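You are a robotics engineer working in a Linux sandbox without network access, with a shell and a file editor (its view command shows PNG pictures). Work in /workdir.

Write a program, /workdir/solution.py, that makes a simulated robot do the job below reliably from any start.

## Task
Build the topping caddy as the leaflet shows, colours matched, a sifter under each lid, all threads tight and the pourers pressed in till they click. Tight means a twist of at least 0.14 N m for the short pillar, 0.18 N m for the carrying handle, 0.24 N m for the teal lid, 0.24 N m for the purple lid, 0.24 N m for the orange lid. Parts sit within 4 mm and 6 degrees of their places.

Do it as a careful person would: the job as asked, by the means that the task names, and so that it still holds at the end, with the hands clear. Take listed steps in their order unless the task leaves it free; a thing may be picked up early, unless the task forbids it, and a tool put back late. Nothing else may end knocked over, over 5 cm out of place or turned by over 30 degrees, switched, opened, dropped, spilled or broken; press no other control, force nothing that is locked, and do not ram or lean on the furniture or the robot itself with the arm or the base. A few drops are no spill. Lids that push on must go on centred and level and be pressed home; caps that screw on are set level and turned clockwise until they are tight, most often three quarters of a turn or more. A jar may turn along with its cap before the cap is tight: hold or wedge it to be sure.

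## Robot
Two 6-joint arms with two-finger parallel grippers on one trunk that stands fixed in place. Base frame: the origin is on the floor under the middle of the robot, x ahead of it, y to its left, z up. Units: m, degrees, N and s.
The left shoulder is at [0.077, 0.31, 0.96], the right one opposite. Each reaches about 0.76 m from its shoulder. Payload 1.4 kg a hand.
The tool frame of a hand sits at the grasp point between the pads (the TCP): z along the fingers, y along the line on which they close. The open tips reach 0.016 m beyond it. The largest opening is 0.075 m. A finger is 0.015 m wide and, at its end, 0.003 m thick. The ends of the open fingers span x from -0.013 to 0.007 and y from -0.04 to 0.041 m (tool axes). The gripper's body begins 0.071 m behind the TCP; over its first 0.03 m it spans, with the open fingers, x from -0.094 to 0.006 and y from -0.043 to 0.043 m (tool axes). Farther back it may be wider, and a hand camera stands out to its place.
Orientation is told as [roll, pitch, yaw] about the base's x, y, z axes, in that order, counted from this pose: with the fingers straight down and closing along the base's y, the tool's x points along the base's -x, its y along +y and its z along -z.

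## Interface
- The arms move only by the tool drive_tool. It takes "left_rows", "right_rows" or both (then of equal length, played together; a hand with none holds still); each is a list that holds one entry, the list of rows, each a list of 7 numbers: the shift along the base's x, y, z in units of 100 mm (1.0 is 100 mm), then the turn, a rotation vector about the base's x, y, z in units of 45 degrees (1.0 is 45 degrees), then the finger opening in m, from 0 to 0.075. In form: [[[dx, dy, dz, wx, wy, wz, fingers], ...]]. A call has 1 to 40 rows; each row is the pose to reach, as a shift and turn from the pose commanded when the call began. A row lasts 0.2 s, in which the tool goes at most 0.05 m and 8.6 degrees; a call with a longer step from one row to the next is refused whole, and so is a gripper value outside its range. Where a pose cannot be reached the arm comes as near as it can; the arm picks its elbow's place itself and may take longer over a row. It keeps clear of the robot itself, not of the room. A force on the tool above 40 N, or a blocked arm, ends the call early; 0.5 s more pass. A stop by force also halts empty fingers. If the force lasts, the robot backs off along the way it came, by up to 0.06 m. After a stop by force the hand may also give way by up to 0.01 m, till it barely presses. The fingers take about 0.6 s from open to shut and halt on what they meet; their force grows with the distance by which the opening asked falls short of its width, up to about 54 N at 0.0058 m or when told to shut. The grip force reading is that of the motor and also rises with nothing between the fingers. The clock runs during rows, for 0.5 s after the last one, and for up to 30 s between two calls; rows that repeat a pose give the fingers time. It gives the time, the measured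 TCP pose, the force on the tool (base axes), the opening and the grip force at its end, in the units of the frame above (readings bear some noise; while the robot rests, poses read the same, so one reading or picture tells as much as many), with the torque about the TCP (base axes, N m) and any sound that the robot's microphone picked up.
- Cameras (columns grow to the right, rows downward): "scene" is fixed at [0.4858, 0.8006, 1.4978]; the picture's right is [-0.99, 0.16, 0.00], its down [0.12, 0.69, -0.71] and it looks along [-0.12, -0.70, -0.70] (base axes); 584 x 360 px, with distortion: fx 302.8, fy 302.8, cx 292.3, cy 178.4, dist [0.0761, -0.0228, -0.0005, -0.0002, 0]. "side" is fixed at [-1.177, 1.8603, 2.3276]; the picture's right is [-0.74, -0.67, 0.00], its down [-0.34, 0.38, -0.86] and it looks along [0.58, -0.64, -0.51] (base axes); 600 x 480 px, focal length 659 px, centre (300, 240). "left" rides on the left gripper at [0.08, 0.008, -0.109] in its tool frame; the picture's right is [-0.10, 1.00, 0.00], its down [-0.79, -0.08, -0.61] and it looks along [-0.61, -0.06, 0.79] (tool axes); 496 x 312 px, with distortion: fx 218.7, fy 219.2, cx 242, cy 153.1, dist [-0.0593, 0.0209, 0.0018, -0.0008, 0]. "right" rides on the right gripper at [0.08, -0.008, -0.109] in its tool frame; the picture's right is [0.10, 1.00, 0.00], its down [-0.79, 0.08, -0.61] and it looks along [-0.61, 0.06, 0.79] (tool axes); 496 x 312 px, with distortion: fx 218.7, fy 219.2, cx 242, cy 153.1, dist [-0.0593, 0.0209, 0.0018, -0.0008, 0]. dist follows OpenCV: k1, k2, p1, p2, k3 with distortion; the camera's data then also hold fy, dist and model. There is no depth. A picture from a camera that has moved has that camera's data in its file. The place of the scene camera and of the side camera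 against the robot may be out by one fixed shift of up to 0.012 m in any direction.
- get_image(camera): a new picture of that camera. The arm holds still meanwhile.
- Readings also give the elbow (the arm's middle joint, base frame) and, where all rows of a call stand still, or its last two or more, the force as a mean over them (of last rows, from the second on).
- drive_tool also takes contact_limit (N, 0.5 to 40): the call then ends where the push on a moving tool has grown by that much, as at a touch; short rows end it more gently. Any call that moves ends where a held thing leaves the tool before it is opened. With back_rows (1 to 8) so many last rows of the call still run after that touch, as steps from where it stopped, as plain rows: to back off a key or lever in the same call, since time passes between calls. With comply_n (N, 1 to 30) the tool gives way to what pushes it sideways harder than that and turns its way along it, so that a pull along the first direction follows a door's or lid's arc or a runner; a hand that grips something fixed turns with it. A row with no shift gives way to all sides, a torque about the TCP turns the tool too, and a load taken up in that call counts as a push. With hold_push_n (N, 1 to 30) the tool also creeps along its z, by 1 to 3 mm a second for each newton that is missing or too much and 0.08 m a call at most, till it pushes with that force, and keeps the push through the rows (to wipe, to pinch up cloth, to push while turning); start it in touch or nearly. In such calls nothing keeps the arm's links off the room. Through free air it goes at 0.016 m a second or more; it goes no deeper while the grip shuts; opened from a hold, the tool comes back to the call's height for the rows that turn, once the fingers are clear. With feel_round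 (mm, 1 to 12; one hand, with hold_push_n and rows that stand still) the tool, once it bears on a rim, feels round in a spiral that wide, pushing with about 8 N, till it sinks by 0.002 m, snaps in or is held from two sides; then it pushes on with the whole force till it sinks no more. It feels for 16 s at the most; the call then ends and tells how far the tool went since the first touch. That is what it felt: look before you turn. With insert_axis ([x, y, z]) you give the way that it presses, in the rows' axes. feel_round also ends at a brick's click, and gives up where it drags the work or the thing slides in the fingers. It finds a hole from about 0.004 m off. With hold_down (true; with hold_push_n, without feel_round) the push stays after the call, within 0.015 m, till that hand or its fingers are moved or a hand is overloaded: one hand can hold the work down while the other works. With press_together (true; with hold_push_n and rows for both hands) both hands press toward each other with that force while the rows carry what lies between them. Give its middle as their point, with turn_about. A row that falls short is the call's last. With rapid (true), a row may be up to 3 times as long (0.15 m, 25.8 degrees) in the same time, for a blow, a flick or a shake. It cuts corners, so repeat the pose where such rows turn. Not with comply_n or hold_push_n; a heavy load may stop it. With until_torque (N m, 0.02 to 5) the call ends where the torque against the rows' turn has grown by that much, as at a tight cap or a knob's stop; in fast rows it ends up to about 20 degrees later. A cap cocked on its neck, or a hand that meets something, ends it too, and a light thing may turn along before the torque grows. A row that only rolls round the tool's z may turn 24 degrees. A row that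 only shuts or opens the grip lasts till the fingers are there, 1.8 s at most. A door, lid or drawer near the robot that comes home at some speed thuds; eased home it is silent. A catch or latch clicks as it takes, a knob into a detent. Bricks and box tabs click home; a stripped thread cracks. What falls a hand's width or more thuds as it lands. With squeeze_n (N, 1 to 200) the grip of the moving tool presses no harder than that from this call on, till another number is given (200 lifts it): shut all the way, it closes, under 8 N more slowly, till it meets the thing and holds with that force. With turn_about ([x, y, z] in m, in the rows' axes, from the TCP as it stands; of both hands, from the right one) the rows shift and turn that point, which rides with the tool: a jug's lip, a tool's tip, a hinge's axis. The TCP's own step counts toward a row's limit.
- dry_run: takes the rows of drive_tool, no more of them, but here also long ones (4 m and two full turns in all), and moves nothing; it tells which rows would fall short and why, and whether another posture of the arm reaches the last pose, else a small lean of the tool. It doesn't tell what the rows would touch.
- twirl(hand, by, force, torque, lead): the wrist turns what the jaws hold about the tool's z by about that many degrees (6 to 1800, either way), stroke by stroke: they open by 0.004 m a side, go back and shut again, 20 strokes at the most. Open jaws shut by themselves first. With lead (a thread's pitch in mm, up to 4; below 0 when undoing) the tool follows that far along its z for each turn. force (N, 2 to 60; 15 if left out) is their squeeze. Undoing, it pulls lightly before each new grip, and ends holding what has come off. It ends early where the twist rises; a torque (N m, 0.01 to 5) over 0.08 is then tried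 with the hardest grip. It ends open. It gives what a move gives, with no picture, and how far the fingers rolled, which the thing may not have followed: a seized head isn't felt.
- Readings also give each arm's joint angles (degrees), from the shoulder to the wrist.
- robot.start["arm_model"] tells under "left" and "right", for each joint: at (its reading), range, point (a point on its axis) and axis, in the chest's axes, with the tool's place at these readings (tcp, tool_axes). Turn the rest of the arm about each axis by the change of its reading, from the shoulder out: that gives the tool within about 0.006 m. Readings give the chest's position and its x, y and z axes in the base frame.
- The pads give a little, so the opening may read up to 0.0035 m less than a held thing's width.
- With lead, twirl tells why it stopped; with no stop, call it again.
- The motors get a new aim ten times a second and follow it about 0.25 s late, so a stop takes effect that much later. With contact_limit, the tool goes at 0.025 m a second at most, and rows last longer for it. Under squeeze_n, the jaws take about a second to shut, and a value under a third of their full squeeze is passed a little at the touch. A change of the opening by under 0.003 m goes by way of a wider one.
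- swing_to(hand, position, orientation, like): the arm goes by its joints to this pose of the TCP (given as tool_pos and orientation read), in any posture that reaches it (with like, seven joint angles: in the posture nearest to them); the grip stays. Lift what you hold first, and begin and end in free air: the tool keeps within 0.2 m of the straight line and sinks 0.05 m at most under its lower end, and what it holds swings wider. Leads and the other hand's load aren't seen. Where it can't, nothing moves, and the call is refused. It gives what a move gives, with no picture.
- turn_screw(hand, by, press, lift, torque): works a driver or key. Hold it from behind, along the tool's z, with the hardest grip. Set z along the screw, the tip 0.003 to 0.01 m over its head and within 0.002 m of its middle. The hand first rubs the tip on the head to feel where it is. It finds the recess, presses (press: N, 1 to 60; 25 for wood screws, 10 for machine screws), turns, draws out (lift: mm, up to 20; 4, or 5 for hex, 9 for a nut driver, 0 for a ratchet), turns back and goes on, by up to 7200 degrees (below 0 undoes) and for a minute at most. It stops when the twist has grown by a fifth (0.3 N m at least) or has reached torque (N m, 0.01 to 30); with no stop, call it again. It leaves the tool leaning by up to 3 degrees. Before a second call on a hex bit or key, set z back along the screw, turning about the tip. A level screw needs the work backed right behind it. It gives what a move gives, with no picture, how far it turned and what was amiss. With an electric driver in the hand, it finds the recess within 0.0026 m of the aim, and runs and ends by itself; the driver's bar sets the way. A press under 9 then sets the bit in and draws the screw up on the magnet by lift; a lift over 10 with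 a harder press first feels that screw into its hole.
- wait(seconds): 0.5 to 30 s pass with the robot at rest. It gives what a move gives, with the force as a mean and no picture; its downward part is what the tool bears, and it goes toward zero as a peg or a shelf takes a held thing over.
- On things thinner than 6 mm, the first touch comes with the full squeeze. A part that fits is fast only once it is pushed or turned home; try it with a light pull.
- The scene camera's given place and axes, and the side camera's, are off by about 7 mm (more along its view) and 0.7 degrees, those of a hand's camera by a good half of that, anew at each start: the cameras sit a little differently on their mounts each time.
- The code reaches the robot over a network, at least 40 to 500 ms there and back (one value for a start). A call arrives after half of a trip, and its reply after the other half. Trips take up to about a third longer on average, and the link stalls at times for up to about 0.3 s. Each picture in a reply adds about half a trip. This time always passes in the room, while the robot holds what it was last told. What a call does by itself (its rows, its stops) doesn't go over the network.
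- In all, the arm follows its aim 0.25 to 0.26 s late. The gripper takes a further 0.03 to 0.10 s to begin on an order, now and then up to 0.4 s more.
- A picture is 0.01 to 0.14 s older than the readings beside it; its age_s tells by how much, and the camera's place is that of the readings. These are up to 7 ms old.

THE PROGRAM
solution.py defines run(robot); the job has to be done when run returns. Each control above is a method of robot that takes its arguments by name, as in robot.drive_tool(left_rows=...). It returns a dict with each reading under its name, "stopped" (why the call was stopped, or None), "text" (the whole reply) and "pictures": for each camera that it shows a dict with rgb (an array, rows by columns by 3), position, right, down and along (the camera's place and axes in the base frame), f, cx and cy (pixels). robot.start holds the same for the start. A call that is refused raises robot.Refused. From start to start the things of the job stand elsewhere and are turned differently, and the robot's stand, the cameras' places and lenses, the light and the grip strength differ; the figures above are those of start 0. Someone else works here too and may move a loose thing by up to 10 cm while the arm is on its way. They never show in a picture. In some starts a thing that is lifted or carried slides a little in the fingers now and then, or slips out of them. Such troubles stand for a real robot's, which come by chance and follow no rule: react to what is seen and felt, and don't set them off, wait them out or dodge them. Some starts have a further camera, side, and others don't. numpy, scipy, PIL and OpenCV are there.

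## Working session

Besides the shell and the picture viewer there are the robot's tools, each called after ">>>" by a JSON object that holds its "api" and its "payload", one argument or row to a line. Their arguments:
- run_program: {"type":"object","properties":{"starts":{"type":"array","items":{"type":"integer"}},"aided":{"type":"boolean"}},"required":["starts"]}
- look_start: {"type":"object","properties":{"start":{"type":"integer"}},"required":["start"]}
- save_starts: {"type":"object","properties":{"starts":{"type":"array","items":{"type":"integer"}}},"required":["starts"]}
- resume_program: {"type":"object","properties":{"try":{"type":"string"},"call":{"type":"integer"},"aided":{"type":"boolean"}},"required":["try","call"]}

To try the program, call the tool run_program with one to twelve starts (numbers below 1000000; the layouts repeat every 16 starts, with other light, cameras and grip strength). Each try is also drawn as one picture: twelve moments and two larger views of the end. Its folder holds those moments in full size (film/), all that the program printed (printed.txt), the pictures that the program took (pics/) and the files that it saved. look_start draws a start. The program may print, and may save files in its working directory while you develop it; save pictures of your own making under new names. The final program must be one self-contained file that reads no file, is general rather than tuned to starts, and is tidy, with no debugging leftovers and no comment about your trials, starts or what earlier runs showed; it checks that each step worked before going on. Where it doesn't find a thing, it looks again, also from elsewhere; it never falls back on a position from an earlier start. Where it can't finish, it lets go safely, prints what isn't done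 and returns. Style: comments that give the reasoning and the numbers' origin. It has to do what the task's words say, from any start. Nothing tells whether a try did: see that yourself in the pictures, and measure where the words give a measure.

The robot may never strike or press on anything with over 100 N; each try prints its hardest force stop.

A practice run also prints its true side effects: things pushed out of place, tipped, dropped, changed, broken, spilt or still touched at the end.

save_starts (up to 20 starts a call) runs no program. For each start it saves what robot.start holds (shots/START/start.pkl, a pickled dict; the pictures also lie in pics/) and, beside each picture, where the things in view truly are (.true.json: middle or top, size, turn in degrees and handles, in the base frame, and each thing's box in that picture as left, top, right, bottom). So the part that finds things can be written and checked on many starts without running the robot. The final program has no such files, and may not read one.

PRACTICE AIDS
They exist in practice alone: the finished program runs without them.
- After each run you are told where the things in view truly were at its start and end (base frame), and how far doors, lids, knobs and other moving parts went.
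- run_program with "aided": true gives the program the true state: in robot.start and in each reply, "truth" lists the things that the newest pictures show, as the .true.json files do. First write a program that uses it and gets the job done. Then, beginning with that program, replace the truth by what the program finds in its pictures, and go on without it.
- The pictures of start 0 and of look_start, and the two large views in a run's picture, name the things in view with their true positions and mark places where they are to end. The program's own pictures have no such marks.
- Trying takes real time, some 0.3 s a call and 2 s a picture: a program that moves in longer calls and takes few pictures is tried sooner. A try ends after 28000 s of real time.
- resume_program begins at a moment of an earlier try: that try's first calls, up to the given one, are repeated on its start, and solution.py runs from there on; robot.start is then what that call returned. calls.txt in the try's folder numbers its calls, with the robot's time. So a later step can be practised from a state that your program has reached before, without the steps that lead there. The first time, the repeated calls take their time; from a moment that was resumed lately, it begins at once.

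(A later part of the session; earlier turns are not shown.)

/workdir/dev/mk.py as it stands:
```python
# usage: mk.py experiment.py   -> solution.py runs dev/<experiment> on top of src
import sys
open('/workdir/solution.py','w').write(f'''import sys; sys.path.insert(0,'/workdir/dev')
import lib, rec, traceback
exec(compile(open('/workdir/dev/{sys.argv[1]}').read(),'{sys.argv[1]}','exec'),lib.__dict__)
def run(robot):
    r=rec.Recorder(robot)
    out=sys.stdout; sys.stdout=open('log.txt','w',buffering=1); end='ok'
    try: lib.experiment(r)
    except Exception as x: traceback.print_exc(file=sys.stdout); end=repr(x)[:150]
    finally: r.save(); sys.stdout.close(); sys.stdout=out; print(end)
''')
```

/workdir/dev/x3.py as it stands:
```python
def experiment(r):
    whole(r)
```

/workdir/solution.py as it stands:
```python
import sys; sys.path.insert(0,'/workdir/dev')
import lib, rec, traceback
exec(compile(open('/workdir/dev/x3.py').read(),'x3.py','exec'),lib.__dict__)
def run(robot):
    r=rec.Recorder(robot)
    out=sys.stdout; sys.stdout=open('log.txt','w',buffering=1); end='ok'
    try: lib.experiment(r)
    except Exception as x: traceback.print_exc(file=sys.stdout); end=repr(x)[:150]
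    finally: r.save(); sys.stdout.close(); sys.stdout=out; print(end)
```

```bash
cd /workdir/dev; grep -E "DROP|later" ../runs/035*/log.txt | cut -c1-200; python3 tl.py 036_start52 trouble334 334 420 "yellow cruet" 2>&1 | head -70
```

```text
../runs/035_start34/log.txt:DROP red pourer h 50 at [0.59 0.24 0.74] -> ([0.562, 0.218, 0.77], -166.0, 0)
../runs/035_start34/log.txt:   later [([0.562, 0.218, 0.77], -166.0, 0)] 169
../runs/035_start34/log.txt:DROP green cruet h 148 at [ 0.35 -0.16  0.74] -> ([0.001, -0.36, 0.024], -57.0, 90)
../runs/035_start34/log.txt:   later [([0.001, -0.36, 0.024], -57.0, 90)] 190
../runs/035_start34/log.txt:DROP handle h 134 at [ 0.59 -0.    0.74] -> ([0.662, -0.008, 0.754], 79.0, 87)
../runs/035_start34/log.txt:   later [([0.662, -0.008, 0.754], 79.0, 87)] 203
../runs/035_start34/log.txt:DROP red cruet h 80 at [ 0.35 -0.12  0.74] -> ([0.273, -0.709, 0.024], -71.0, 90)
../runs/035_start34/log.txt:   later [([0.332, -0.882, 0.024], -71.0, 90)] 218
      guess [ 0.779 -0.03   0.763] tilt 90 33/51
336 right 0.9s None False 28 (array([-257.,  -59.,  -47.]), 19, -111.0) tilt 0 0
      guess [ 0.779 -0.03   0.763] tilt 90 31/50
337 right 0.9s None False 28 (array([-257.,  -59.,  -47.]), 19, -111.0) tilt 0 0
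347 right 0.9s None False 28 (array([-172., -181.,   44.]), 90, -31.0) tilt 0 0
      guess [0.546 0.05  0.763] tilt 90 10/17
349 right 1.1s None False 28 (array([-172., -181.,   44.]), 90, -31.0) tilt 0 0
      guess [0.551 0.044 0.763] tilt 90 15/26
351 right 1.4s None False 28 (array([-172., -181.,   44.]), 90, -31.0) tilt 0 0
      guess [0.559 0.052 0.763] tilt 90 40/55
      guess [0.569 0.07  0.763] tilt 90 47/56
353 right 1.5s True True 1 (array([-11.,  -2.,  -3.]), 90, -31.0) tilt 92 58
355 right 0.2s None True 1 (array([-11.,  -2.,  -3.]), 90, -31.0) tilt 92 58
358 left 0.4s True True 2 (array([-11.,  -5.,  -2.]), 90, -31.0) tilt 91 58
360 left 0.3s True True 3 (array([-12.,  -6.,  -1.]), 90, -31.0) tilt 91 58
362 left 0.3s True True 4 (array([-13.,  -6.,  -1.]), 90, -31.0) tilt 91 58
364 left 0.2s None True 4 (array([-13.,  -6.,  -1.]), 90, -31.0) tilt 91 58
366 left 0.0s None True 4 (array([-13.,  -6.,  -1.]), 90, -31.0) tilt 91 58
369 right 0.3s True True 5 (array([-12.,  -7.,  -1.]), 90, -31.0) tilt 91 58
371 right 0.3s False True 5 (array([-12.,  -7.,  -1.]), 90, -31.0) tilt 91 58
373 right 0.3s None True 5 (array([-12.,  -7.,  -1.]), 90, -31.0) tilt 91 58
375 right 0.2s None True 5 (array([-12.,  -7.,  -1.]), 90, -31.0) tilt 91 58
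377 right 0.1s True True 6 (array([-12.,  -7.,  -1.]), 90, -31.0) tilt 91 58
379 right 0.0s True True 7 (array([-13.,  -7.,  -1.]), 90, -31.0) tilt 91 58
381 right 0.0s None True 7 (array([-13.,  -7.,  -1.]), 90, -31.0) tilt 91 58
384 right 0.1s True True 8 (array([-13.,  -7.,  -1.]), 90, -31.0) tilt 91 58
387 left 0.2s True True 9 (array([-13.,  -7.,  -1.]), 90, -31.0) tilt 91 58
389 left 0.3s True True 10 (array([-13.,  -7.,  -1.]), 90, -31.0) tilt 91 58
391 left 0.2s True True 11 (array([-13.,  -7.,  -1.]), 90, -31.0) tilt 91 58
393 left 0.1s None True 11 (array([-13.,  -7.,  -1.]), 90, -31.0) tilt 91 58
395 left 0.0s None True 11 (array([-13.,  -7.,  -1.]), 90, -31.0) tilt 91 58
398 right 0.3s True True 12 (array([-13.,  -7.,  -1.]), 90, -31.0) tilt 91 58
400 right 0.2s True True 13 (array([-13.,  -7.,  -1.]), 90, -31.0) tilt 91 58
402 right 0.2s None True 13 (array([-13.,  -7.,  -1.]), 90, -31.0) tilt 91 58
404 right 0.2s None True 13 (array([-13.,  -7.,  -1.]), 90, -31.0) tilt 91 58
406 right 0.1s True True 14 (array([-13.,  -7.,  -1.]), 90, -31.0) tilt 91 58
408 right 0.1s True True 15 (array([-13.,  -7.,  -1.]), 90, -31.0) tilt 91 58
410 right 0.2s None True 15 (array([-13.,  -7.,  -1.]), 90, -31.0) tilt 91 58
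413 right 0.0s True True 16 (array([-13.,  -7.,  -1.]), 90, -31.0) tilt 91 58
416 left 0.1s True True 17 (array([-13.,  -8.,  -1.]), 90, -31.0) tilt 91 58
418 left 0.1s True True 18 (array([-14.,  -8.,  -1.]), 90, -31.0) tilt 91 58
420 left 0.2s None True 18 (array([-14.,  -8.,  -1.]), 90, -31.0) tilt 91 58
```

```bash
cd /workdir/dev; python3 tl.py 035_start34 done_drop190 196 206 "handle" 2>&1 | head -30; python3 tl.py 036_start46 trouble282 282 340 "yellow cruet" 2>&1 | head -50; python3 tl.py 036_start52 trouble334 345 420 "yellow cruet" each 2>&1 | grep -v guess | cut -c1-120
```

```text
      guess [ 0.661 -0.01   0.756] tilt 90 82/90
      guess [ 0.677 -0.01   0.756] tilt 90 71/84
      guess [ 0.687 -0.009  0.756] tilt 90 48/80
201 right 1.7s True True 1 (array([-2., -3.,  3.]), 87, 79.0) tilt 89 -4
203 right 0.1s True True 2 (array([ 1., -2.,  0.]), 87, 79.0) tilt 88 -4
205 right 0.1s None True 2 (array([ 1., -2.,  0.]), 87, 79.0) tilt 88 -4
      guess [ 0.467 -0.09   0.818] tilt 90 97/100
      guess [ 0.485 -0.082  0.818] tilt 90 74/98
      guess [ 0.449 -0.093  0.818] tilt 90 97/100
      guess [ 0.477 -0.097  0.818] tilt 90 98/100
288 right 3.1s True True 1 (array([-8.,  1., -0.]), 97, -64.0) tilt 94 -157
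290 right 0.2s True True 2 (array([-10.,   0.,   2.]), 97, -64.0) tilt 93 -156
292 right 0.2s True True 3 (array([-10.,  -1.,   2.]), 97, -64.0) tilt 95 -155
294 right 0.2s True True 4 (array([-11.,  -1.,   2.]), 97, -64.0) tilt 95 -156
297 left 0.2s None True 4 (array([-11.,  -1.,   2.]), 97, -64.0) tilt 95 -156
299 left 0.2s None True 4 (array([-11.,  -0.,   2.]), 97, -64.0) tilt 95 -156
301 left 0.0s None True 4 (array([-11.,  -0.,   2.]), 97, -64.0) tilt 95 -156
304 right 0.2s True True 5 (array([-11.,  -1.,   2.]), 97, -64.0) tilt 95 -155
306 right 0.2s None True 5 (array([-11.,  -1.,   2.]), 97, -64.0) tilt 95 -155
308 right 0.2s True True 6 (array([-11.,  -1.,   2.]), 97, -64.0) tilt 96 -156
310 right 0.1s True True 7 (array([-11.,  -1.,   2.]), 97, -64.0) tilt 95 -155
312 right 0.0s None True 7 (array([-11.,  -1.,   2.]), 97, -64.0) tilt 95 -155
314 right 0.0s None True 7 (array([-11.,  -1.,   2.]), 97, -64.0) tilt 95 -155
317 right 0.2s True True 8 (array([-11.,  -1.,   2.]), 97, -64.0) tilt 95 -155
320 left 0.3s True True 9 (array([-11.,  -0.,   1.]), 97, -64.0) tilt 96 -155
322 left 0.2s None True 9 (array([-11.,  -0.,   1.]), 97, -64.0) tilt 96 -155
324 left 0.0s None True 9 (array([-11.,  -0.,   1.]), 97, -64.0) tilt 96 -155
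327 right 0.2s True True 10 (array([-11.,  -1.,   1.]), 97, -64.0) tilt 96 -155
329 right 0.2s True True 11 (array([-11.,  -1.,   1.]), 97, -64.0) tilt 96 -155
331 right 0.2s True True 12 (array([-11.,  -1.,   1.]), 97, -64.0) tilt 96 -155
333 right 0.2s True True 13 (array([-11.,  -1.,   1.]), 97, -64.0) tilt 96 -155
335 right 0.2s True True 14 (array([-11.,  -1.,   1.]), 97, -64.0) tilt 96 -155
337 right 0.1s None True 14 (array([-10.,  -1.,   1.]), 97, -64.0) tilt 96 -155
340 right 0.2s True True 15 (array([-11.,  -0.,   1.]), 97, -64.0) tilt 96 -155
347 right 0.9s None False 28 (array([-172., -181.,   44.]), 90, -31.0) tilt 0 0
349 right 1.1s None False 28 (array([-172., -181.,   44.]), 90, -31.0) tilt 0 0
351 right 1.3s None False 28 (array([-172., -181.,   44.]), 90, -31.0) tilt 0 0
353 right 1.4s True True 1 (array([-11.,  -1.,  -3.]), 90, -31.0) tilt 92 58
355 right 0.9s None False 1 (array([-11.,  -1.,  44.]), 90, -31.0) tilt 0 0
358 left 2.0s True True 1 (array([-13.,  -7.,  -2.]), 90, -31.0) tilt 91 57
360 left 1.0s None False 1 (array([-13.,  -7.,  44.]), 90, -31.0) tilt 0 0
362 left 1.5s True True 1 (array([-14.,  -9.,  -1.]), 90, -31.0) tilt 91 57
364 left 0.3s None False 1 (array([-14.,  -9.,  44.]), 90, -31.0) tilt 0 0
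366 left 0.4s None False 1 (array([-14.,  -9.,  44.]), 90, -31.0) tilt 0 0
369 right 1.1s None False 1 (array([-14.,  -9.,  44.]), 90, -31.0) tilt 0 0
371 right 0.5s None False 1 (array([-14.,  -9.,  44.]), 90, -31.0) tilt 0 0
373 right 0.4s None False 1 (array([-14.,  -9.,  44.]), 90, -31.0) tilt 0 0
375 right 1.4s None False 1 (array([-14.,  -9.,  44.]), 90, -31.0) tilt 0 0
377 right 1.3s True True 1 (array([-19.,  -7., -16.]), 90, -31.0) tilt 104 62
379 right 1.5s True True 1 (array([-17., -12.,   1.]), 90, -31.0) tilt 90 59
381 right 0.3s None False 1 (array([-17., -12.,  44.]), 90, -31.0) tilt 0 0
384 right 1.6s None False 1 (array([-17., -12.,  44.]), 90, -31.0) tilt 0 0
387 left 1.2s None False 1 (array([-17., -12.,  44.]), 90, -31.0) tilt 0 0
389 left 1.5s True True 1 (array([-12.,  -8.,  -1.]), 90, -31.0) tilt 91 57
391 left 1.0s True True 1 (array([-10.,  -9.,  -2.]), 90, -31.0) tilt 92 57
393 left 0.1s None False 1 (array([-10.,  -9.,  44.]), 90, -31.0) tilt 0 0
395 left 0.0s None False 1 (array([-10.,  -9.,  44.]), 90, -31.0) tilt 0 0
398 right 1.1s None False 1 (array([-10.,  -9.,  44.]), 90, -31.0) tilt 0 0
400 right 1.3s None False 1 (array([-10.,  -9.,  44.]), 90, -31.0) tilt 0 0
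402 right 1.3s None False 1 (array([-10.,  -9.,  44.]), 90, -31.0) tilt 0 0
404 right 1.3s None False 1 (array([-10.,  -9.,  44.]), 90, -31.0) tilt 0 0
406 right 1.2s True True 1 (array([-19.,  -7., -10.]), 90, -31.0) tilt 100 62
408 right 1.5s True True 1 (array([-16., -10.,  -0.]), 90, -31.0) tilt 91 58
410 right 1.4s True True 1 (array([-23.,  -4., -11.]), 90, -31.0) tilt 100 66
413 right 2.0s True True 1 (array([-17., -10.,   0.]), 90, -31.0) tilt 90 58
416 left 1.8s True True 1 (array([-15., -10.,  -2.]), 90, -31.0) tilt 93 56
418 left 1.2s None False 1 (array([-15., -10.,  44.]), 90, -31.0) tilt 0 0
420 left 0.3s None False 1 (array([-15., -10.,  44.]), 90, -31.0) tilt 0 0
```

```bash
cd /workdir/dev; python3 mk.py x3.py; cp -r ../src ../src_v6
```

```text
(no output)
```

>>> {"api": "run_program", "payload": {
  "starts": [53,54,55,56,57,58,59,60,61,62,63,64],
  "aided": true
}}

```text
start 53: the program ran to its end; ended at 1883 s after 799 calls; force stops 0; side effects: none; picture: runs/037_start53/film.png
truly, at the start (base frame, m): caddy base middle [0.552, 0.108, 0.757], turned -94.0 degrees; guard plate middle [0.593, 0.453, 0.751], turned -83.0 degrees; green cruet middle [0.61, -0.173, 0.807], turned -95.0 degrees; red cruet middle [0.675, -0.268, 0.807], turned -104.0 degrees; yellow cruet middle [0.637, -0.089, 0.807], turned -102.0 degrees; teal shaker middle [0.446, 0.388, 0.784], turned -85.0 degrees; sifter insert middle [0.465, 0.282, 0.749], turned -90.0 degrees; purple shaker middle [0.44, 0.507, 0.784], turned -57.0 degrees; sifter insert middle [0.404, 0.317, 0.749], turned -91.0 degrees; orange shaker middle [0.397, 0.214, 0.784], turned -86.0 degrees; sifter insert middle [0.351, 0.468, 0.749], turned -32.0 degrees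; short pillar middle [0.475, -0.064, 0.768], turned -82.0 degrees; carrying handle middle [0.535, -0.27, 0.813], turned -90.0 degrees; green pourer middle [0.535, -0.21, 0.776], turned -90.0 degrees; red pourer middle [0.535, -0.09, 0.776], turned -90.0 degrees; yellow pourer middle [0.535, -0.15, 0.776], turned -90.0 degrees
truly, at the end (base frame, m): caddy base middle [0.422, 0.017, 0.757], turned -103.0 degrees; guard plate middle [0.422, 0.016, 0.801], turned -103.0 degrees; green cruet middle [0.488, 0.081, 0.819], turned -20.0 degrees; red cruet middle [0.472, 0.006, 0.819], turned 27.0 degrees; yellow cruet middle [0.455, -0.072, 0.819], turned -92.0 degrees; teal shaker middle [0.388, 0.105, 0.796], turned -40.0 degrees; sifter insert middle [0.372, 0.029, 0.841], turned 31.0 degrees; purple shaker middle [0.372, 0.028, 0.796], turned 61.0 degrees; sifter insert middle [0.355, -0.05, 0.841], turned -97.0 degrees; orange shaker middle [0.355, -0.049, 0.796], turned -3.0 degrees; sifter insert middle [0.388, 0.105, 0.841], turned -83.0 degrees; short pillar middle [0.422, 0.017, 0.793], turned -66.0 degrees; carrying handle middle [0.422, 0.017, 0.879], turned -38.0 degrees; green pourer middle [0.488, 0.081, 0.903], turned -59.0 degrees; red pourer middle [0.472, 0.006, 0.903], turned -114.0 degrees; yellow pourer middle [0.455, -0.072, 0.903], turned -78.0 degrees
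ok

start 54: the program ran to its end; ended at 1668 s after 862 calls; force stops 0; side effects: none; picture: runs/037_start54/film.png
truly, at the start (base frame, m): caddy base middle [0.509, 0.08, 0.757], turned -94.0 degrees; guard plate middle [0.615, 0.353, 0.751], turned -100.0 degrees; green cruet middle [0.634, -0.236, 0.807], turned -87.0 degrees; red cruet middle [0.604, -0.367, 0.807], turned -145.0 degrees; yellow cruet middle [0.66, -0.137, 0.807], turned -86.0 degrees; teal shaker middle [0.438, 0.367, 0.784], turned -47.0 degrees; sifter insert middle [0.376, 0.258, 0.749], turned -102.0 degrees; purple shaker middle [0.43, 0.476, 0.784], turned -67.0 degrees; sifter insert middle [0.344, 0.335, 0.749], turned -65.0 degrees; orange shaker middle [0.452, 0.271, 0.784], turned -61.0 degrees; sifter insert middle [0.345, 0.464, 0.749], turned -60.0 degrees; short pillar middle [0.421, -0.101, 0.768], turned -58.0 degrees; carrying handle middle [0.535, -0.32, 0.813], turned -90.0 degrees; green pourer middle [0.535, -0.26, 0.776], turned -90.0 degrees; red pourer middle [0.535, -0.14, 0.776], turned -90.0 degrees; yellow pourer middle [0.535, -0.2, 0.776], turned -90.0 degrees
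truly, at the end (base frame, m): caddy base middle [0.422, -0.002, 0.757], turned -103.0 degrees; guard plate middle [0.422, -0.002, 0.801], turned -103.0 degrees; green cruet middle [0.489, 0.062, 0.819], turned -11.0 degrees; red cruet middle [0.471, -0.014, 0.819], turned 34.0 degrees; yellow cruet middle [0.453, -0.089, 0.819], turned -74.0 degrees; teal shaker middle [0.389, 0.087, 0.796], turned 65.0 degrees; sifter insert middle [0.372, 0.009, 0.841], turned -59.0 degrees; purple shaker middle [0.372, 0.009, 0.796], turned -30.0 degrees; sifter insert middle [0.354, -0.066, 0.841], turned -73.0 degrees; orange shaker middle [0.353, -0.066, 0.796], turned -16.0 degrees; sifter insert middle [0.389, 0.086, 0.841], turned -44.0 degrees; short pillar middle [0.422, -0.002, 0.793], turned -27.0 degrees; carrying handle middle [0.422, -0.002, 0.879], turned -31.0 degrees; green pourer middle [0.489, 0.062, 0.903], turned -55.0 degrees; red pourer middle [0.471, -0.014, 0.903], turned -96.0 degrees; yellow pourer middle [0.453, -0.089, 0.903], turned -74.0 degrees
ok

start 55: the program ran to its end; ended at 1616 s after 796 calls; force stops 0; side effects: none; picture: runs/037_start55/film.png
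truly, at the start (base frame, m): caddy base middle [0.544, 0.068, 0.757], turned -107.0 degrees; guard plate middle [0.624, 0.365, 0.751], turned -88.0 degrees; green cruet middle [0.617, -0.211, 0.807], turned -108.0 degrees; red cruet middle [0.632, -0.334, 0.807], turned -95.0 degrees; yellow cruet middle [0.647, -0.129, 0.807], turned -108.0 degrees; teal shaker middle [0.458, 0.353, 0.784], turned -95.0 degrees; sifter insert middle [0.349, 0.22, 0.749], turned -73.0 degrees; purple shaker middle [0.463, 0.426, 0.784], turned -75.0 degrees; sifter insert middle [0.345, 0.304, 0.749], turned -67.0 degrees; orange shaker middle [0.438, 0.278, 0.784], turned -52.0 degrees; sifter insert middle [0.37, 0.443, 0.749], turned -28.0 degrees; short pillar middle [0.366, -0.156, 0.768], turned -59.0 degrees; carrying handle middle [0.535, -0.32, 0.813], turned -90.0 degrees; green pourer middle [0.535, -0.26, 0.776], turned -90.0 degrees; red pourer middle [0.535, -0.14, 0.776], turned -90.0 degrees; yellow pourer middle [0.535, -0.2, 0.776], turned -90.0 degrees
truly, at the end (base frame, m): caddy base middle [0.43, 0.012, 0.757], turned -102.0 degrees; guard plate middle [0.43, 0.012, 0.801], turned -102.0 degrees; green cruet middle [0.496, 0.077, 0.819], turned -35.0 degrees; red cruet middle [0.48, 0.002, 0.819], turned 64.0 degrees; yellow cruet middle [0.463, -0.075, 0.819], turned -95.0 degrees; teal shaker middle [0.397, 0.099, 0.796], turned 30.0 degrees; sifter insert middle [0.381, 0.025, 0.841], turned -18.0 degrees; purple shaker middle [0.381, 0.024, 0.796], turned -22.0 degrees; sifter insert middle [0.397, 0.099, 0.841], turned -16.0 degrees; orange shaker middle [0.364, -0.052, 0.796], turned 86.0 degrees; sifter insert middle [0.364, -0.052, 0.841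], turned 40.0 degrees; short pillar middle [0.43, 0.012, 0.793], turned 3.0 degrees; carrying handle middle [0.43, 0.012, 0.879], turned -35.0 degrees; green pourer middle [0.496, 0.077, 0.903], turned -54.0 degrees; red pourer middle [0.48, 0.002, 0.903], turned -73.0 degrees; yellow pourer middle [0.463, -0.075, 0.903], turned -73.0 degrees
ok

start 56: the program ran to its end; ended at 1671 s after 807 calls; force stops 0; side effects: none; picture: runs/037_start56/film.png
truly, at the start (base frame, m): caddy base middle [0.494, 0.07, 0.757], turned -110.0 degrees; guard plate middle [0.578, 0.355, 0.751], turned -87.0 degrees; green cruet middle [0.684, -0.219, 0.807], turned -134.0 degrees; red cruet middle [0.649, -0.297, 0.807], turned -107.0 degrees; yellow cruet middle [0.645, -0.127, 0.807], turned -106.0 degrees; teal shaker middle [0.446, 0.375, 0.784], turned -90.0 degrees; sifter insert middle [0.345, 0.254, 0.749], turned -99.0 degrees; purple shaker middle [0.43, 0.45, 0.784], turned -70.0 degrees; sifter insert middle [0.349, 0.324, 0.749], turned -47.0 degrees; orange shaker middle [0.435, 0.286, 0.784], turned -73.0 degrees; sifter insert middle [0.353, 0.436, 0.749], turned -33.0 degrees; short pillar middle [0.436, -0.101, 0.768], turned -96.0 degrees; carrying handle middle [0.535, -0.32, 0.813], turned -90.0 degrees; green pourer middle [0.535, -0.26, 0.776], turned -90.0 degrees; red pourer middle [0.535, -0.14, 0.776], turned -90.0 degrees; yellow pourer middle [0.535, -0.2, 0.776], turned -90.0 degrees
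truly, at the end (base frame, m): caddy base middle [0.419, -0.035, 0.757], turned -104.0 degrees; guard plate middle [0.419, -0.035, 0.801], turned -104.0 degrees; green cruet middle [0.487, 0.028, 0.819], turned -134.0 degrees; red cruet middle [0.471, -0.046, 0.819], turned 37.0 degrees; yellow cruet middle [0.449, -0.124, 0.819], turned -97.0 degrees; teal shaker middle [0.388, 0.054, 0.796], turned 42.0 degrees; sifter insert middle [0.369, -0.022, 0.841], turned -3.0 degrees; purple shaker middle [0.37, -0.022, 0.796], turned 10.0 degrees; sifter insert middle [0.351, -0.099, 0.841], turned -49.0 degrees; orange shaker middle [0.351, -0.099, 0.796], turned -37.0 degrees; sifter insert middle [0.388, 0.054, 0.841], turned 9.0 degrees; short pillar middle [0.419, -0.035, 0.793], turned -89.0 degrees; carrying handle middle [0.419, -0.035, 0.879], turned -54.0 degrees; green pourer middle [0.487, 0.028, 0.903], turned -57.0 degrees; red pourer middle [0.471, -0.046, 0.903], turned 171.0 degrees; yellow pourer middle [0.449, -0.124, 0.903], turned -77.0 degrees
ok

start 57: the program ran to its end; ended at 1795 s after 810 calls; force stops 0; side effects: none; picture: runs/037_start57/film.png
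truly, at the start (base frame, m): caddy base middle [0.543, 0.012, 0.757], turned -87.0 degrees; guard plate middle [0.625, 0.279, 0.751], turned -85.0 degrees; green cruet middle [0.608, -0.256, 0.807], turned -98.0 degrees; red cruet middle [0.605, -0.368, 0.807], turned -107.0 degrees; yellow cruet middle [0.665, -0.17, 0.807], turned -136.0 degrees; teal shaker middle [0.48, 0.309, 0.784], turned -88.0 degrees; sifter insert middle [0.336, 0.092, 0.749], turned -85.0 degrees; purple shaker middle [0.461, 0.379, 0.784], turned -85.0 degrees; sifter insert middle [0.345, 0.192, 0.749], turned -54.0 degrees; orange shaker middle [0.438, 0.225, 0.784], turned -58.0 degrees; sifter insert middle [0.375, 0.352, 0.749], turned -57.0 degrees; short pillar middle [0.41, -0.104, 0.768], turned -72.0 degrees; carrying handle middle [0.535, -0.37, 0.813], turned -90.0 degrees; green pourer middle [0.535, -0.31, 0.776], turned -90.0 degrees; red pourer middle [0.535, -0.19, 0.776], turned -90.0 degrees; yellow pourer middle [0.535, -0.25, 0.776], turned -90.0 degrees
truly, at the end (base frame, m): caddy base middle [0.439, -0.028, 0.757], turned -107.0 degrees; guard plate middle [0.439, -0.028, 0.801], turned -107.0 degrees; green cruet middle [0.51, 0.031, 0.819], turned -21.0 degrees; red cruet middle [0.487, -0.042, 0.819], turned 75.0 degrees; yellow cruet middle [0.465, -0.118, 0.819], turned -123.0 degrees; teal shaker middle [0.413, 0.062, 0.796], turned 10.0 degrees; sifter insert middle [0.391, -0.013, 0.841], turned 42.0 degrees; purple shaker middle [0.39, -0.013, 0.796], turned 26.0 degrees; sifter insert middle [0.367, -0.087, 0.841], turned -24.0 degrees; orange shaker middle [0.367, -0.086, 0.796], turned 36.0 degrees; sifter insert middle [0.412, 0.062, 0.841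], turned -43.0 degrees; short pillar middle [0.439, -0.028, 0.793], turned -18.0 degrees; carrying handle middle [0.439, -0.028, 0.879], turned -47.0 degrees; green pourer middle [0.51, 0.031, 0.903], turned -52.0 degrees; red pourer middle [0.487, -0.042, 0.903], turned -87.0 degrees; yellow pourer middle [0.465, -0.118, 0.903], turned -71.0 degrees
ok

start 58: the program ran to its end; ended at 1812 s after 898 calls; force stops 0; side effects: none; picture: runs/037_start58/film.png
truly, at the start (base frame, m): caddy base middle [0.534, 0.025, 0.757], turned -102.0 degrees; guard plate middle [0.62, 0.331, 0.751], turned -71.0 degrees; green cruet middle [0.63, -0.276, 0.807], turned -123.0 degrees; red cruet middle [0.725, -0.362, 0.807], turned -109.0 degrees; yellow cruet middle [0.657, -0.159, 0.807], turned -108.0 degrees; teal shaker middle [0.433, 0.305, 0.784], turned -67.0 degrees; sifter insert middle [0.349, 0.191, 0.749], turned -96.0 degrees; purple shaker middle [0.452, 0.439, 0.784], turned -95.0 degrees; sifter insert middle [0.358, 0.266, 0.749], turned -97.0 degrees; orange shaker middle [0.42, 0.2, 0.784], turned -82.0 degrees; sifter insert middle [0.364, 0.419, 0.749], turned -52.0 degrees; short pillar middle [0.363, -0.127, 0.768], turned -76.0 degrees; carrying handle middle [0.535, -0.37, 0.813], turned -90.0 degrees; green pourer middle [0.535, -0.31, 0.776], turned -90.0 degrees; red pourer middle [0.535, -0.19, 0.776], turned -90.0 degrees; yellow pourer middle [0.535, -0.25, 0.776], turned -90.0 degrees
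truly, at the end (base frame, m): caddy base middle [0.434, -0.014, 0.757], turned -103.0 degrees; guard plate middle [0.435, -0.015, 0.801], turned -103.0 degrees; green cruet middle [0.503, 0.05, 0.819], turned -42.0 degrees; red cruet middle [0.483, -0.026, 0.819], turned 20.0 degrees; yellow cruet middle [0.466, -0.103, 0.819], turned -95.0 degrees; teal shaker middle [0.4, 0.072, 0.796], turned 81.0 degrees; sifter insert middle [0.384, -0.002, 0.841], turned 63.0 degrees; purple shaker middle [0.385, -0.002, 0.796], turned 55.0 degrees; sifter insert middle [0.365, -0.079, 0.841], turned -136.0 degrees; orange shaker middle [0.366, -0.08, 0.796], turned -40.0 degrees; sifter insert middle [0.401, 0.073, 0.841], turned -24.0 degrees; short pillar middle [0.434, -0.014, 0.793], turned -8.0 degrees; carrying handle middle [0.434, -0.014, 0.879], turned -27.0 degrees; green pourer middle [0.503, 0.05, 0.903], turned -52.0 degrees; red pourer middle [0.483, -0.026, 0.903], turned -70.0 degrees; yellow pourer middle [0.466, -0.103, 0.903], turned -70.0 degrees
ok

start 59: the program ran to its end; ended at 1675 s after 817 calls; force stops 0; side effects: none; picture: runs/037_start59/film.png
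truly, at the start (base frame, m): caddy base middle [0.506, 0.072, 0.757], turned -99.0 degrees; guard plate middle [0.586, 0.386, 0.751], turned -81.0 degrees; green cruet middle [0.632, -0.233, 0.807], turned -100.0 degrees; red cruet middle [0.756, -0.21, 0.807], turned -140.0 degrees; yellow cruet middle [0.674, -0.041, 0.807], turned -120.0 degrees; teal shaker middle [0.431, 0.337, 0.784], turned -76.0 degrees; sifter insert middle [0.329, 0.248, 0.749], turned -87.0 degrees; purple shaker middle [0.431, 0.461, 0.784], turned -74.0 degrees; sifter insert middle [0.349, 0.332, 0.749], turned -56.0 degrees; orange shaker middle [0.43, 0.26, 0.784], turned -64.0 degrees; sifter insert middle [0.354, 0.434, 0.749], turned -46.0 degrees; short pillar middle [0.412, -0.1, 0.768], turned -78.0 degrees; carrying handle middle [0.535, -0.32, 0.813], turned -90.0 degrees; green pourer middle [0.535, -0.26, 0.776], turned -90.0 degrees; red pourer middle [0.535, -0.14, 0.776], turned -90.0 degrees; yellow pourer middle [0.535, -0.2, 0.776], turned -90.0 degrees
truly, at the end (base frame, m): caddy base middle [0.428, -0.024, 0.757], turned -107.0 degrees; guard plate middle [0.429, -0.024, 0.801], turned -107.0 degrees; green cruet middle [0.5, 0.035, 0.819], turned -73.0 degrees; red cruet middle [0.477, -0.04, 0.819], turned -33.0 degrees; yellow cruet middle [0.455, -0.114, 0.819], turned -118.0 degrees; teal shaker middle [0.403, 0.066, 0.796], turned 52.0 degrees; sifter insert middle [0.403, 0.066, 0.841], turned -17.0 degrees; purple shaker middle [0.379, -0.01, 0.796], turned 42.0 degrees; sifter insert middle [0.356, -0.082, 0.841], turned -63.0 degrees; orange shaker middle [0.356, -0.082, 0.796], turned -1.0 degrees; sifter insert middle [0.38, -0.01, 0.841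], turned 22.0 degrees; carrying handle middle [0.428, -0.024, 0.879], turned -56.0 degrees; green pourer middle [0.5, 0.035, 0.903], turned -58.0 degrees; red pourer middle [0.477, -0.04, 0.903], turned -130.0 degrees; yellow pourer middle [0.455, -0.114, 0.903], turned -77.0 degrees; teal lid middle [0.403, 0.066, 0.842], turned 41.0 degrees
ok

start 60: the program ran to its end; ended at 2330 s after 1274 calls; force stops 0; side effects: cd shaker1 on the floor; cd sifter1 on the floor; cd lid1 on the floor; picture: runs/037_start60/film.png
truly, at the start (base frame, m): caddy base middle [0.476, 0.074, 0.757], turned -79.0 degrees; guard plate middle [0.575, 0.355, 0.751], turned -88.0 degrees; green cruet middle [0.639, -0.204, 0.807], turned -124.0 degrees; red cruet middle [0.707, -0.306, 0.807], turned -125.0 degrees; yellow cruet middle [0.684, -0.114, 0.807], turned -142.0 degrees; teal shaker middle [0.44, 0.376, 0.784], turned -77.0 degrees; sifter insert middle [0.345, 0.263, 0.749], turned -101.0 degrees; purple shaker middle [0.429, 0.454, 0.784], turned -72.0 degrees; sifter insert middle [0.361, 0.357, 0.749], turned -81.0 degrees; orange shaker middle [0.432, 0.26, 0.784], turned -63.0 degrees; sifter insert middle [0.353, 0.43, 0.749], turned -50.0 degrees; short pillar middle [0.351, -0.155, 0.768], turned -70.0 degrees; carrying handle middle [0.535, -0.32, 0.813], turned -90.0 degrees; green pourer middle [0.535, -0.26, 0.776], turned -90.0 degrees; red pourer middle [0.535, -0.14, 0.776], turned -90.0 degrees; yellow pourer middle [0.535, -0.2, 0.776], turned -90.0 degrees
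truly, at the end (base frame, m): caddy base middle [0.44, 0.042, 0.757], turned -103.0 degrees; guard plate middle [0.441, 0.042, 0.801], turned -103.0 degrees; green cruet middle [0.508, 0.105, 0.819], turned -91.0 degrees; red cruet middle [0.491, 0.029, 0.819], turned 14.0 degrees; yellow cruet middle [0.474, -0.046, 0.819], turned -127.0 degrees; teal shaker middle [0.408, 0.129, 0.796], turned -40.0 degrees; sifter insert middle [0.408, 0.129, 0.841], turned -120.0 degrees; purple shaker middle [-0.197, -0.337, 0.025], turned 167.0 degrees; sifter insert middle [-0.205, -0.382, 0.026], turned 154.0 degrees; orange shaker middle [0.373, -0.021, 0.796], turned -48.0 degrees; sifter insert middle [0.374, -0.022, 0.841], turned -120.0 degrees; short pillar middle [0.44, 0.042, 0.793], turned -60.0 degrees; carrying handle middle [0.44, 0.042, 0.879], turned -20.0 degrees; green pourer middle [0.508, 0.105, 0.903], turned -52.0 degrees; red pourer middle [0.491, 0.029, 0.903], turned -3.0 degrees; yellow pourer middle [0.474, -0.046, 0.903], turned -70.0 degrees
RuntimeError('stopped at step 17')

start 61: the program ran to its end; ended at 1703 s after 870 calls; force stops 0; side effects: none; picture: runs/037_start61/film.png
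truly, at the start (base frame, m): caddy base middle [0.522, 0.073, 0.757], turned -84.0 degrees; guard plate middle [0.575, 0.357, 0.751], turned -89.0 degrees; green cruet middle [0.69, -0.212, 0.807], turned -95.0 degrees; red cruet middle [0.679, -0.318, 0.807], turned -129.0 degrees; yellow cruet middle [0.668, -0.071, 0.807], turned -85.0 degrees; teal shaker middle [0.436, 0.371, 0.784], turned -82.0 degrees; sifter insert middle [0.339, 0.211, 0.749], turned -92.0 degrees; purple shaker middle [0.444, 0.486, 0.784], turned -83.0 degrees; sifter insert middle [0.336, 0.357, 0.749], turned -71.0 degrees; orange shaker middle [0.427, 0.298, 0.784], turned -69.0 degrees; sifter insert middle [0.366, 0.468, 0.749], turned -44.0 degrees; short pillar middle [0.363, -0.129, 0.768], turned -54.0 degrees; carrying handle middle [0.535, -0.32, 0.813], turned -90.0 degrees; green pourer middle [0.535, -0.26, 0.776], turned -90.0 degrees; red pourer middle [0.535, -0.14, 0.776], turned -90.0 degrees; yellow pourer middle [0.535, -0.2, 0.776], turned -90.0 degrees
truly, at the end (base frame, m): caddy base middle [0.44, 0.064, 0.757], turned -99.0 degrees; guard plate middle [0.44, 0.064, 0.801], turned -99.0 degrees; green cruet middle [0.503, 0.132, 0.819], turned -58.0 degrees; red cruet middle [0.491, 0.057, 0.819], turned 24.0 degrees; yellow cruet middle [0.478, -0.022, 0.819], turned -72.0 degrees; teal shaker middle [0.403, 0.15, 0.796], turned 52.0 degrees; sifter insert middle [0.377, -0.003, 0.841], turned -59.0 degrees; purple shaker middle [0.39, 0.072, 0.796], turned 3.0 degrees; sifter insert middle [0.402, 0.15, 0.841], turned -16.0 degrees; orange shaker middle [0.376, -0.003, 0.796], turned -21.0 degrees; sifter insert middle [0.39, 0.072, 0.841], turned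 -14.0 degrees; short pillar middle [0.44, 0.064, 0.793], turned 34.0 degrees; carrying handle middle [0.44, 0.064, 0.879], turned 0.0 degrees; green pourer middle [0.503, 0.132, 0.903], turned -20.0 degrees; red pourer middle [0.491, 0.057, 0.903], turned 27.0 degrees; yellow pourer middle [0.478, -0.022, 0.903], turned -68.0 degrees
ok

start 62: the program ran to its end; ended at 1594 s after 801 calls; force stops 0; side effects: none; picture: runs/037_start62/film.png
truly, at the start (base frame, m): caddy base middle [0.484, 0.078, 0.757], turned -80.0 degrees; guard plate middle [0.57, 0.346, 0.751], turned -90.0 degrees; green cruet middle [0.701, -0.226, 0.807], turned -130.0 degrees; red cruet middle [0.62, -0.296, 0.807], turned -117.0 degrees; yellow cruet middle [0.644, -0.09, 0.807], turned -102.0 degrees; teal shaker middle [0.439, 0.338, 0.784], turned -98.0 degrees; sifter insert middle [0.336, 0.253, 0.749], turned -86.0 degrees; purple shaker middle [0.43, 0.446, 0.784], turned -70.0 degrees; sifter insert middle [0.353, 0.356, 0.749], turned -74.0 degrees; orange shaker middle [0.43, 0.26, 0.784], turned -64.0 degrees; sifter insert middle [0.346, 0.439, 0.749], turned -48.0 degrees; short pillar middle [0.334, -0.128, 0.768], turned -65.0 degrees; carrying handle middle [0.535, -0.32, 0.813], turned -90.0 degrees; green pourer middle [0.535, -0.26, 0.776], turned -90.0 degrees; red pourer middle [0.535, -0.14, 0.776], turned -90.0 degrees; yellow pourer middle [0.535, -0.2, 0.776], turned -90.0 degrees
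truly, at the end (base frame, m): caddy base middle [0.433, -0.005, 0.757], turned -108.0 degrees; guard plate middle [0.433, -0.005, 0.801], turned -108.0 degrees; green cruet middle [0.507, 0.055, 0.819], turned 8.0 degrees; red cruet middle [0.483, -0.02, 0.819], turned 52.0 degrees; yellow cruet middle [0.457, -0.095, 0.819], turned -95.0 degrees; teal shaker middle [0.408, 0.085, 0.796], turned -1.0 degrees; sifter insert middle [0.408, 0.085, 0.841], turned -47.0 degrees; purple shaker middle [0.384, 0.011, 0.796], turned 78.0 degrees; sifter insert middle [0.385, 0.011, 0.841], turned 2.0 degrees; orange shaker middle [0.358, -0.064, 0.796], turned 0.0 degrees; sifter insert middle [0.359, -0.063, 0.841], turned -85.0 degrees; short pillar middle [0.433, -0.005, 0.793], turned -54.0 degrees; carrying handle middle [0.433, -0.005, 0.879], turned -36.0 degrees; green pourer middle [0.507, 0.055, 0.903], turned -11.0 degrees; red pourer middle [0.483, -0.02, 0.903], turned -172.0 degrees; yellow pourer middle [0.457, -0.095, 0.903], turned -75.0 degrees
ok

start 63: the program ran to its end; ended at 1758 s after 831 calls; force stops 0; side effects: none; picture: runs/037_start63/film.png
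truly, at the start (base frame, m): caddy base middle [0.52, 0.058, 0.757], turned -84.0 degrees; guard plate middle [0.592, 0.387, 0.751], turned -95.0 degrees; green cruet middle [0.752, -0.077, 0.807], turned -111.0 degrees; red cruet middle [0.628, -0.32, 0.807], turned -118.0 degrees; yellow cruet middle [0.615, -0.148, 0.807], turned -113.0 degrees; teal shaker middle [0.432, 0.341, 0.784], turned -64.0 degrees; sifter insert middle [0.351, 0.169, 0.749], turned -102.0 degrees; purple shaker middle [0.443, 0.437, 0.784], turned -58.0 degrees; sifter insert middle [0.349, 0.325, 0.749], turned -82.0 degrees; orange shaker middle [0.432, 0.261, 0.784], turned -56.0 degrees; sifter insert middle [0.35, 0.482, 0.749], turned -37.0 degrees; short pillar middle [0.356, -0.161, 0.768], turned -81.0 degrees; carrying handle middle [0.535, -0.32, 0.813], turned -90.0 degrees; green pourer middle [0.535, -0.26, 0.776], turned -90.0 degrees; red pourer middle [0.535, -0.14, 0.776], turned -90.0 degrees; yellow pourer middle [0.535, -0.2, 0.776], turned -90.0 degrees
truly, at the end (base frame, m): caddy base middle [0.429, 0.01, 0.757], turned -98.0 degrees; guard plate middle [0.43, 0.01, 0.801], turned -98.0 degrees; green cruet middle [0.491, 0.079, 0.819], turned -125.0 degrees; red cruet middle [0.482, 0.003, 0.819], turned 49.0 degrees; yellow cruet middle [0.469, -0.075, 0.819], turned -99.0 degrees; teal shaker middle [0.39, 0.095, 0.796], turned 60.0 degrees; sifter insert middle [0.38, 0.017, 0.841], turned 80.0 degrees; purple shaker middle [0.38, 0.017, 0.796], turned 96.0 degrees; sifter insert middle [0.369, -0.06, 0.841], turned -98.0 degrees; orange shaker middle [0.369, -0.06, 0.796], turned -3.0 degrees; sifter insert middle [0.39, 0.095, 0.841], turned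 11.0 degrees; short pillar middle [0.429, 0.01, 0.793], turned -57.0 degrees; carrying handle middle [0.429, 0.01, 0.879], turned -35.0 degrees; green pourer middle [0.491, 0.079, 0.903], turned -54.0 degrees; red pourer middle [0.482, 0.003, 0.903], turned -58.0 degrees; yellow pourer middle [0.469, -0.075, 0.903], turned -73.0 degrees
ok

start 64: the program ran to its end; ended at 1559 s after 803 calls; force stops 0; side effects: none; picture: runs/037_start64/film.png
truly, at the start (base frame, m): caddy base middle [0.478, 0.062, 0.757], turned -89.0 degrees; guard plate middle [0.589, 0.401, 0.751], turned -92.0 degrees; green cruet middle [0.737, -0.113, 0.807], turned -141.0 degrees; red cruet middle [0.732, -0.255, 0.807], turned -139.0 degrees; yellow cruet middle [0.621, -0.153, 0.807], turned -144.0 degrees; teal shaker middle [0.45, 0.37, 0.784], turned -66.0 degrees; sifter insert middle [0.342, 0.268, 0.749], turned -85.0 degrees; purple shaker middle [0.449, 0.497, 0.784], turned -83.0 degrees; sifter insert middle [0.349, 0.351, 0.749], turned -70.0 degrees; orange shaker middle [0.423, 0.251, 0.784], turned -62.0 degrees; sifter insert middle [0.371, 0.483, 0.749], turned -46.0 degrees; short pillar middle [0.449, -0.102, 0.768], turned -113.0 degrees; carrying handle middle [0.535, -0.32, 0.813], turned -90.0 degrees; green pourer middle [0.535, -0.26, 0.776], turned -90.0 degrees; red pourer middle [0.535, -0.14, 0.776], turned -90.0 degrees; yellow pourer middle [0.535, -0.2, 0.776], turned -90.0 degrees
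truly, at the end (base frame, m): caddy base middle [0.43, -0.006, 0.757], turned -104.0 degrees; guard plate middle [0.43, -0.005, 0.801], turned -104.0 degrees; green cruet middle [0.499, 0.056, 0.819], turned -156.0 degrees; red cruet middle [0.48, -0.019, 0.819], turned -36.0 degrees; yellow cruet middle [0.461, -0.095, 0.819], turned -133.0 degrees; teal shaker middle [0.4, 0.082, 0.796], turned -20.0 degrees; sifter insert middle [0.399, 0.082, 0.841], turned -58.0 degrees; purple shaker middle [0.381, 0.006, 0.796], turned 36.0 degrees; sifter insert middle [0.38, 0.006, 0.841], turned -9.0 degrees; orange shaker middle [0.361, -0.071, 0.796], turned -13.0 degrees; sifter insert middle [0.362, -0.071, 0.841], turned -101.0 degrees; short pillar middle [0.43, -0.006, 0.793], turned -106.0 degrees; carrying handle middle [0.43, -0.006, 0.879], turned -43.0 degrees; green pourer middle [0.499, 0.056, 0.903], turned -56.0 degrees; red pourer middle [0.48, -0.019, 0.903], turned -82.0 degrees; yellow pourer middle [0.461, -0.095, 0.903], turned -74.0 degrees
ok
```

```bash
cd /workdir/runs; grep -E "TROUBLE|giving up|not done|heard: (thud|crack)|STOPPED|UNSETTLE|thud|crack" 037*/log.txt | cut -c1-200; for d in 037*; do echo $d ROUND $(grep -c ROUND $d/log.txt) BLOCKED $(grep -c BLOCKED $d/log.txt) $(grep -E "^\[.*DONE" $d/log.txt | tail -1 | grep -o "wall.*"); done
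```

```text
037_start53/log.txt:[647]    STOPPED stopped in row 4 (right hand): the held thing left the tool; the commanded pose is now the measured one
037_start53/log.txt:[647] TROUBLE the orange shaker slipped out of the fingers
037_start54/log.txt:[25]    UNSETTLE handle 80/96 s 8.5 [-6.3  2.3 -0.4  0.9 -2.1 -4.7]
037_start54/log.txt:[153]    UNSETTLE handle 97/106 s 5.8 [-0.2 -2.3 -1.5 -0.8 -0.2  0.7]
037_start56/log.txt:[376]    UNSETTLE green pourer 44/49 s 5.3 [ 7.9 -1.7  2.5  1.4  2.8  0.1]
037_start58/log.txt:[463] TROUBLE the teal shaker has slid in the fingers
037_start58/log.txt:[466]    UNSETTLE teal shaker 62/65 s 6.9 [ 1.5  4.2  3.3  8.6  8.8 -0.6]
037_start58/log.txt:[498] TROUBLE the teal shaker has slid in the fingers
037_start60/log.txt:[133] TROUBLE the plate slipped out of the fingers
037_start60/log.txt:[134]    STOPPED stopped in row 1 (left hand): the held thing left the tool; the commanded pose is now the measured one
037_start60/log.txt:[134] TROUBLE the left arm was stopped on its way: stopped in row 1 (left hand): the held thing left the tool; the commanded pose is now the measured one
037_start60/log.txt:[598]    STOPPED stopped in row 9 (left hand): the held thing left the tool; the commanded pose is now the measured one
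037_start60/log.txt:[598]     ['heard: thud, thud, thud, thud']
037_start60/log.txt:[598] TROUBLE the purple shaker slipped out of the fingers
037_start60/log.txt:[734] TROUBLE not found: purple shaker
037_start60/log.txt:[869] TROUBLE not found: purple shaker
037_start60/log.txt:[1004] TROUBLE not found: purple shaker
037_start60/log.txt:[1139] TROUBLE not found: purple shaker
037_start60/log.txt:giving up: not found: purple shaker
037_start60/log.txt:not done or not checked: purple shaker, sifter 2, orange lid, orange shaker, sifter 3, teal lid, teal shaker, yellow cruet, red cruet, green cruet
037_start61/log.txt:[45] TROUBLE the pillar slipped out of the fingers
037_start61/log.txt:[46]    STOPPED stopped in row 1 (left hand): the held thing left the tool; the commanded pose is now the measured one
037_start63/log.txt:[32] TROUBLE the pillar has slid in the fingers
037_start64/log.txt:[150] TROUBLE the plate does not sit right
037_start53 ROUND 0 BLOCKED 3 wall 1873 cpu 88
037_start54 ROUND 0 BLOCKED 22 wall 1759 cpu 80
037_start55 ROUND 0 BLOCKED 10 wall 1687 cpu 83
037_start56 ROUND 0 BLOCKED 6 wall 1721 cpu 79
037_start57 ROUND 1 BLOCKED 10 wall 1847 cpu 75
037_start58 ROUND 0 BLOCKED 4 wall 1859 cpu 95
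037_start59 ROUND 0 BLOCKED 13 wall 1707 cpu 73
037_start60 ROUND 2 BLOCKED 1 wall 1058 cpu 62
037_start61 ROUND 2 BLOCKED 4 wall 1828 cpu 95
037_start62 ROUND 2 BLOCKED 6 wall 1635 cpu 85
037_start63 ROUND 0 BLOCKED 7 wall 1774 cpu 79
037_start64 ROUND 0 BLOCKED 2 wall 1562 cpu 76
```

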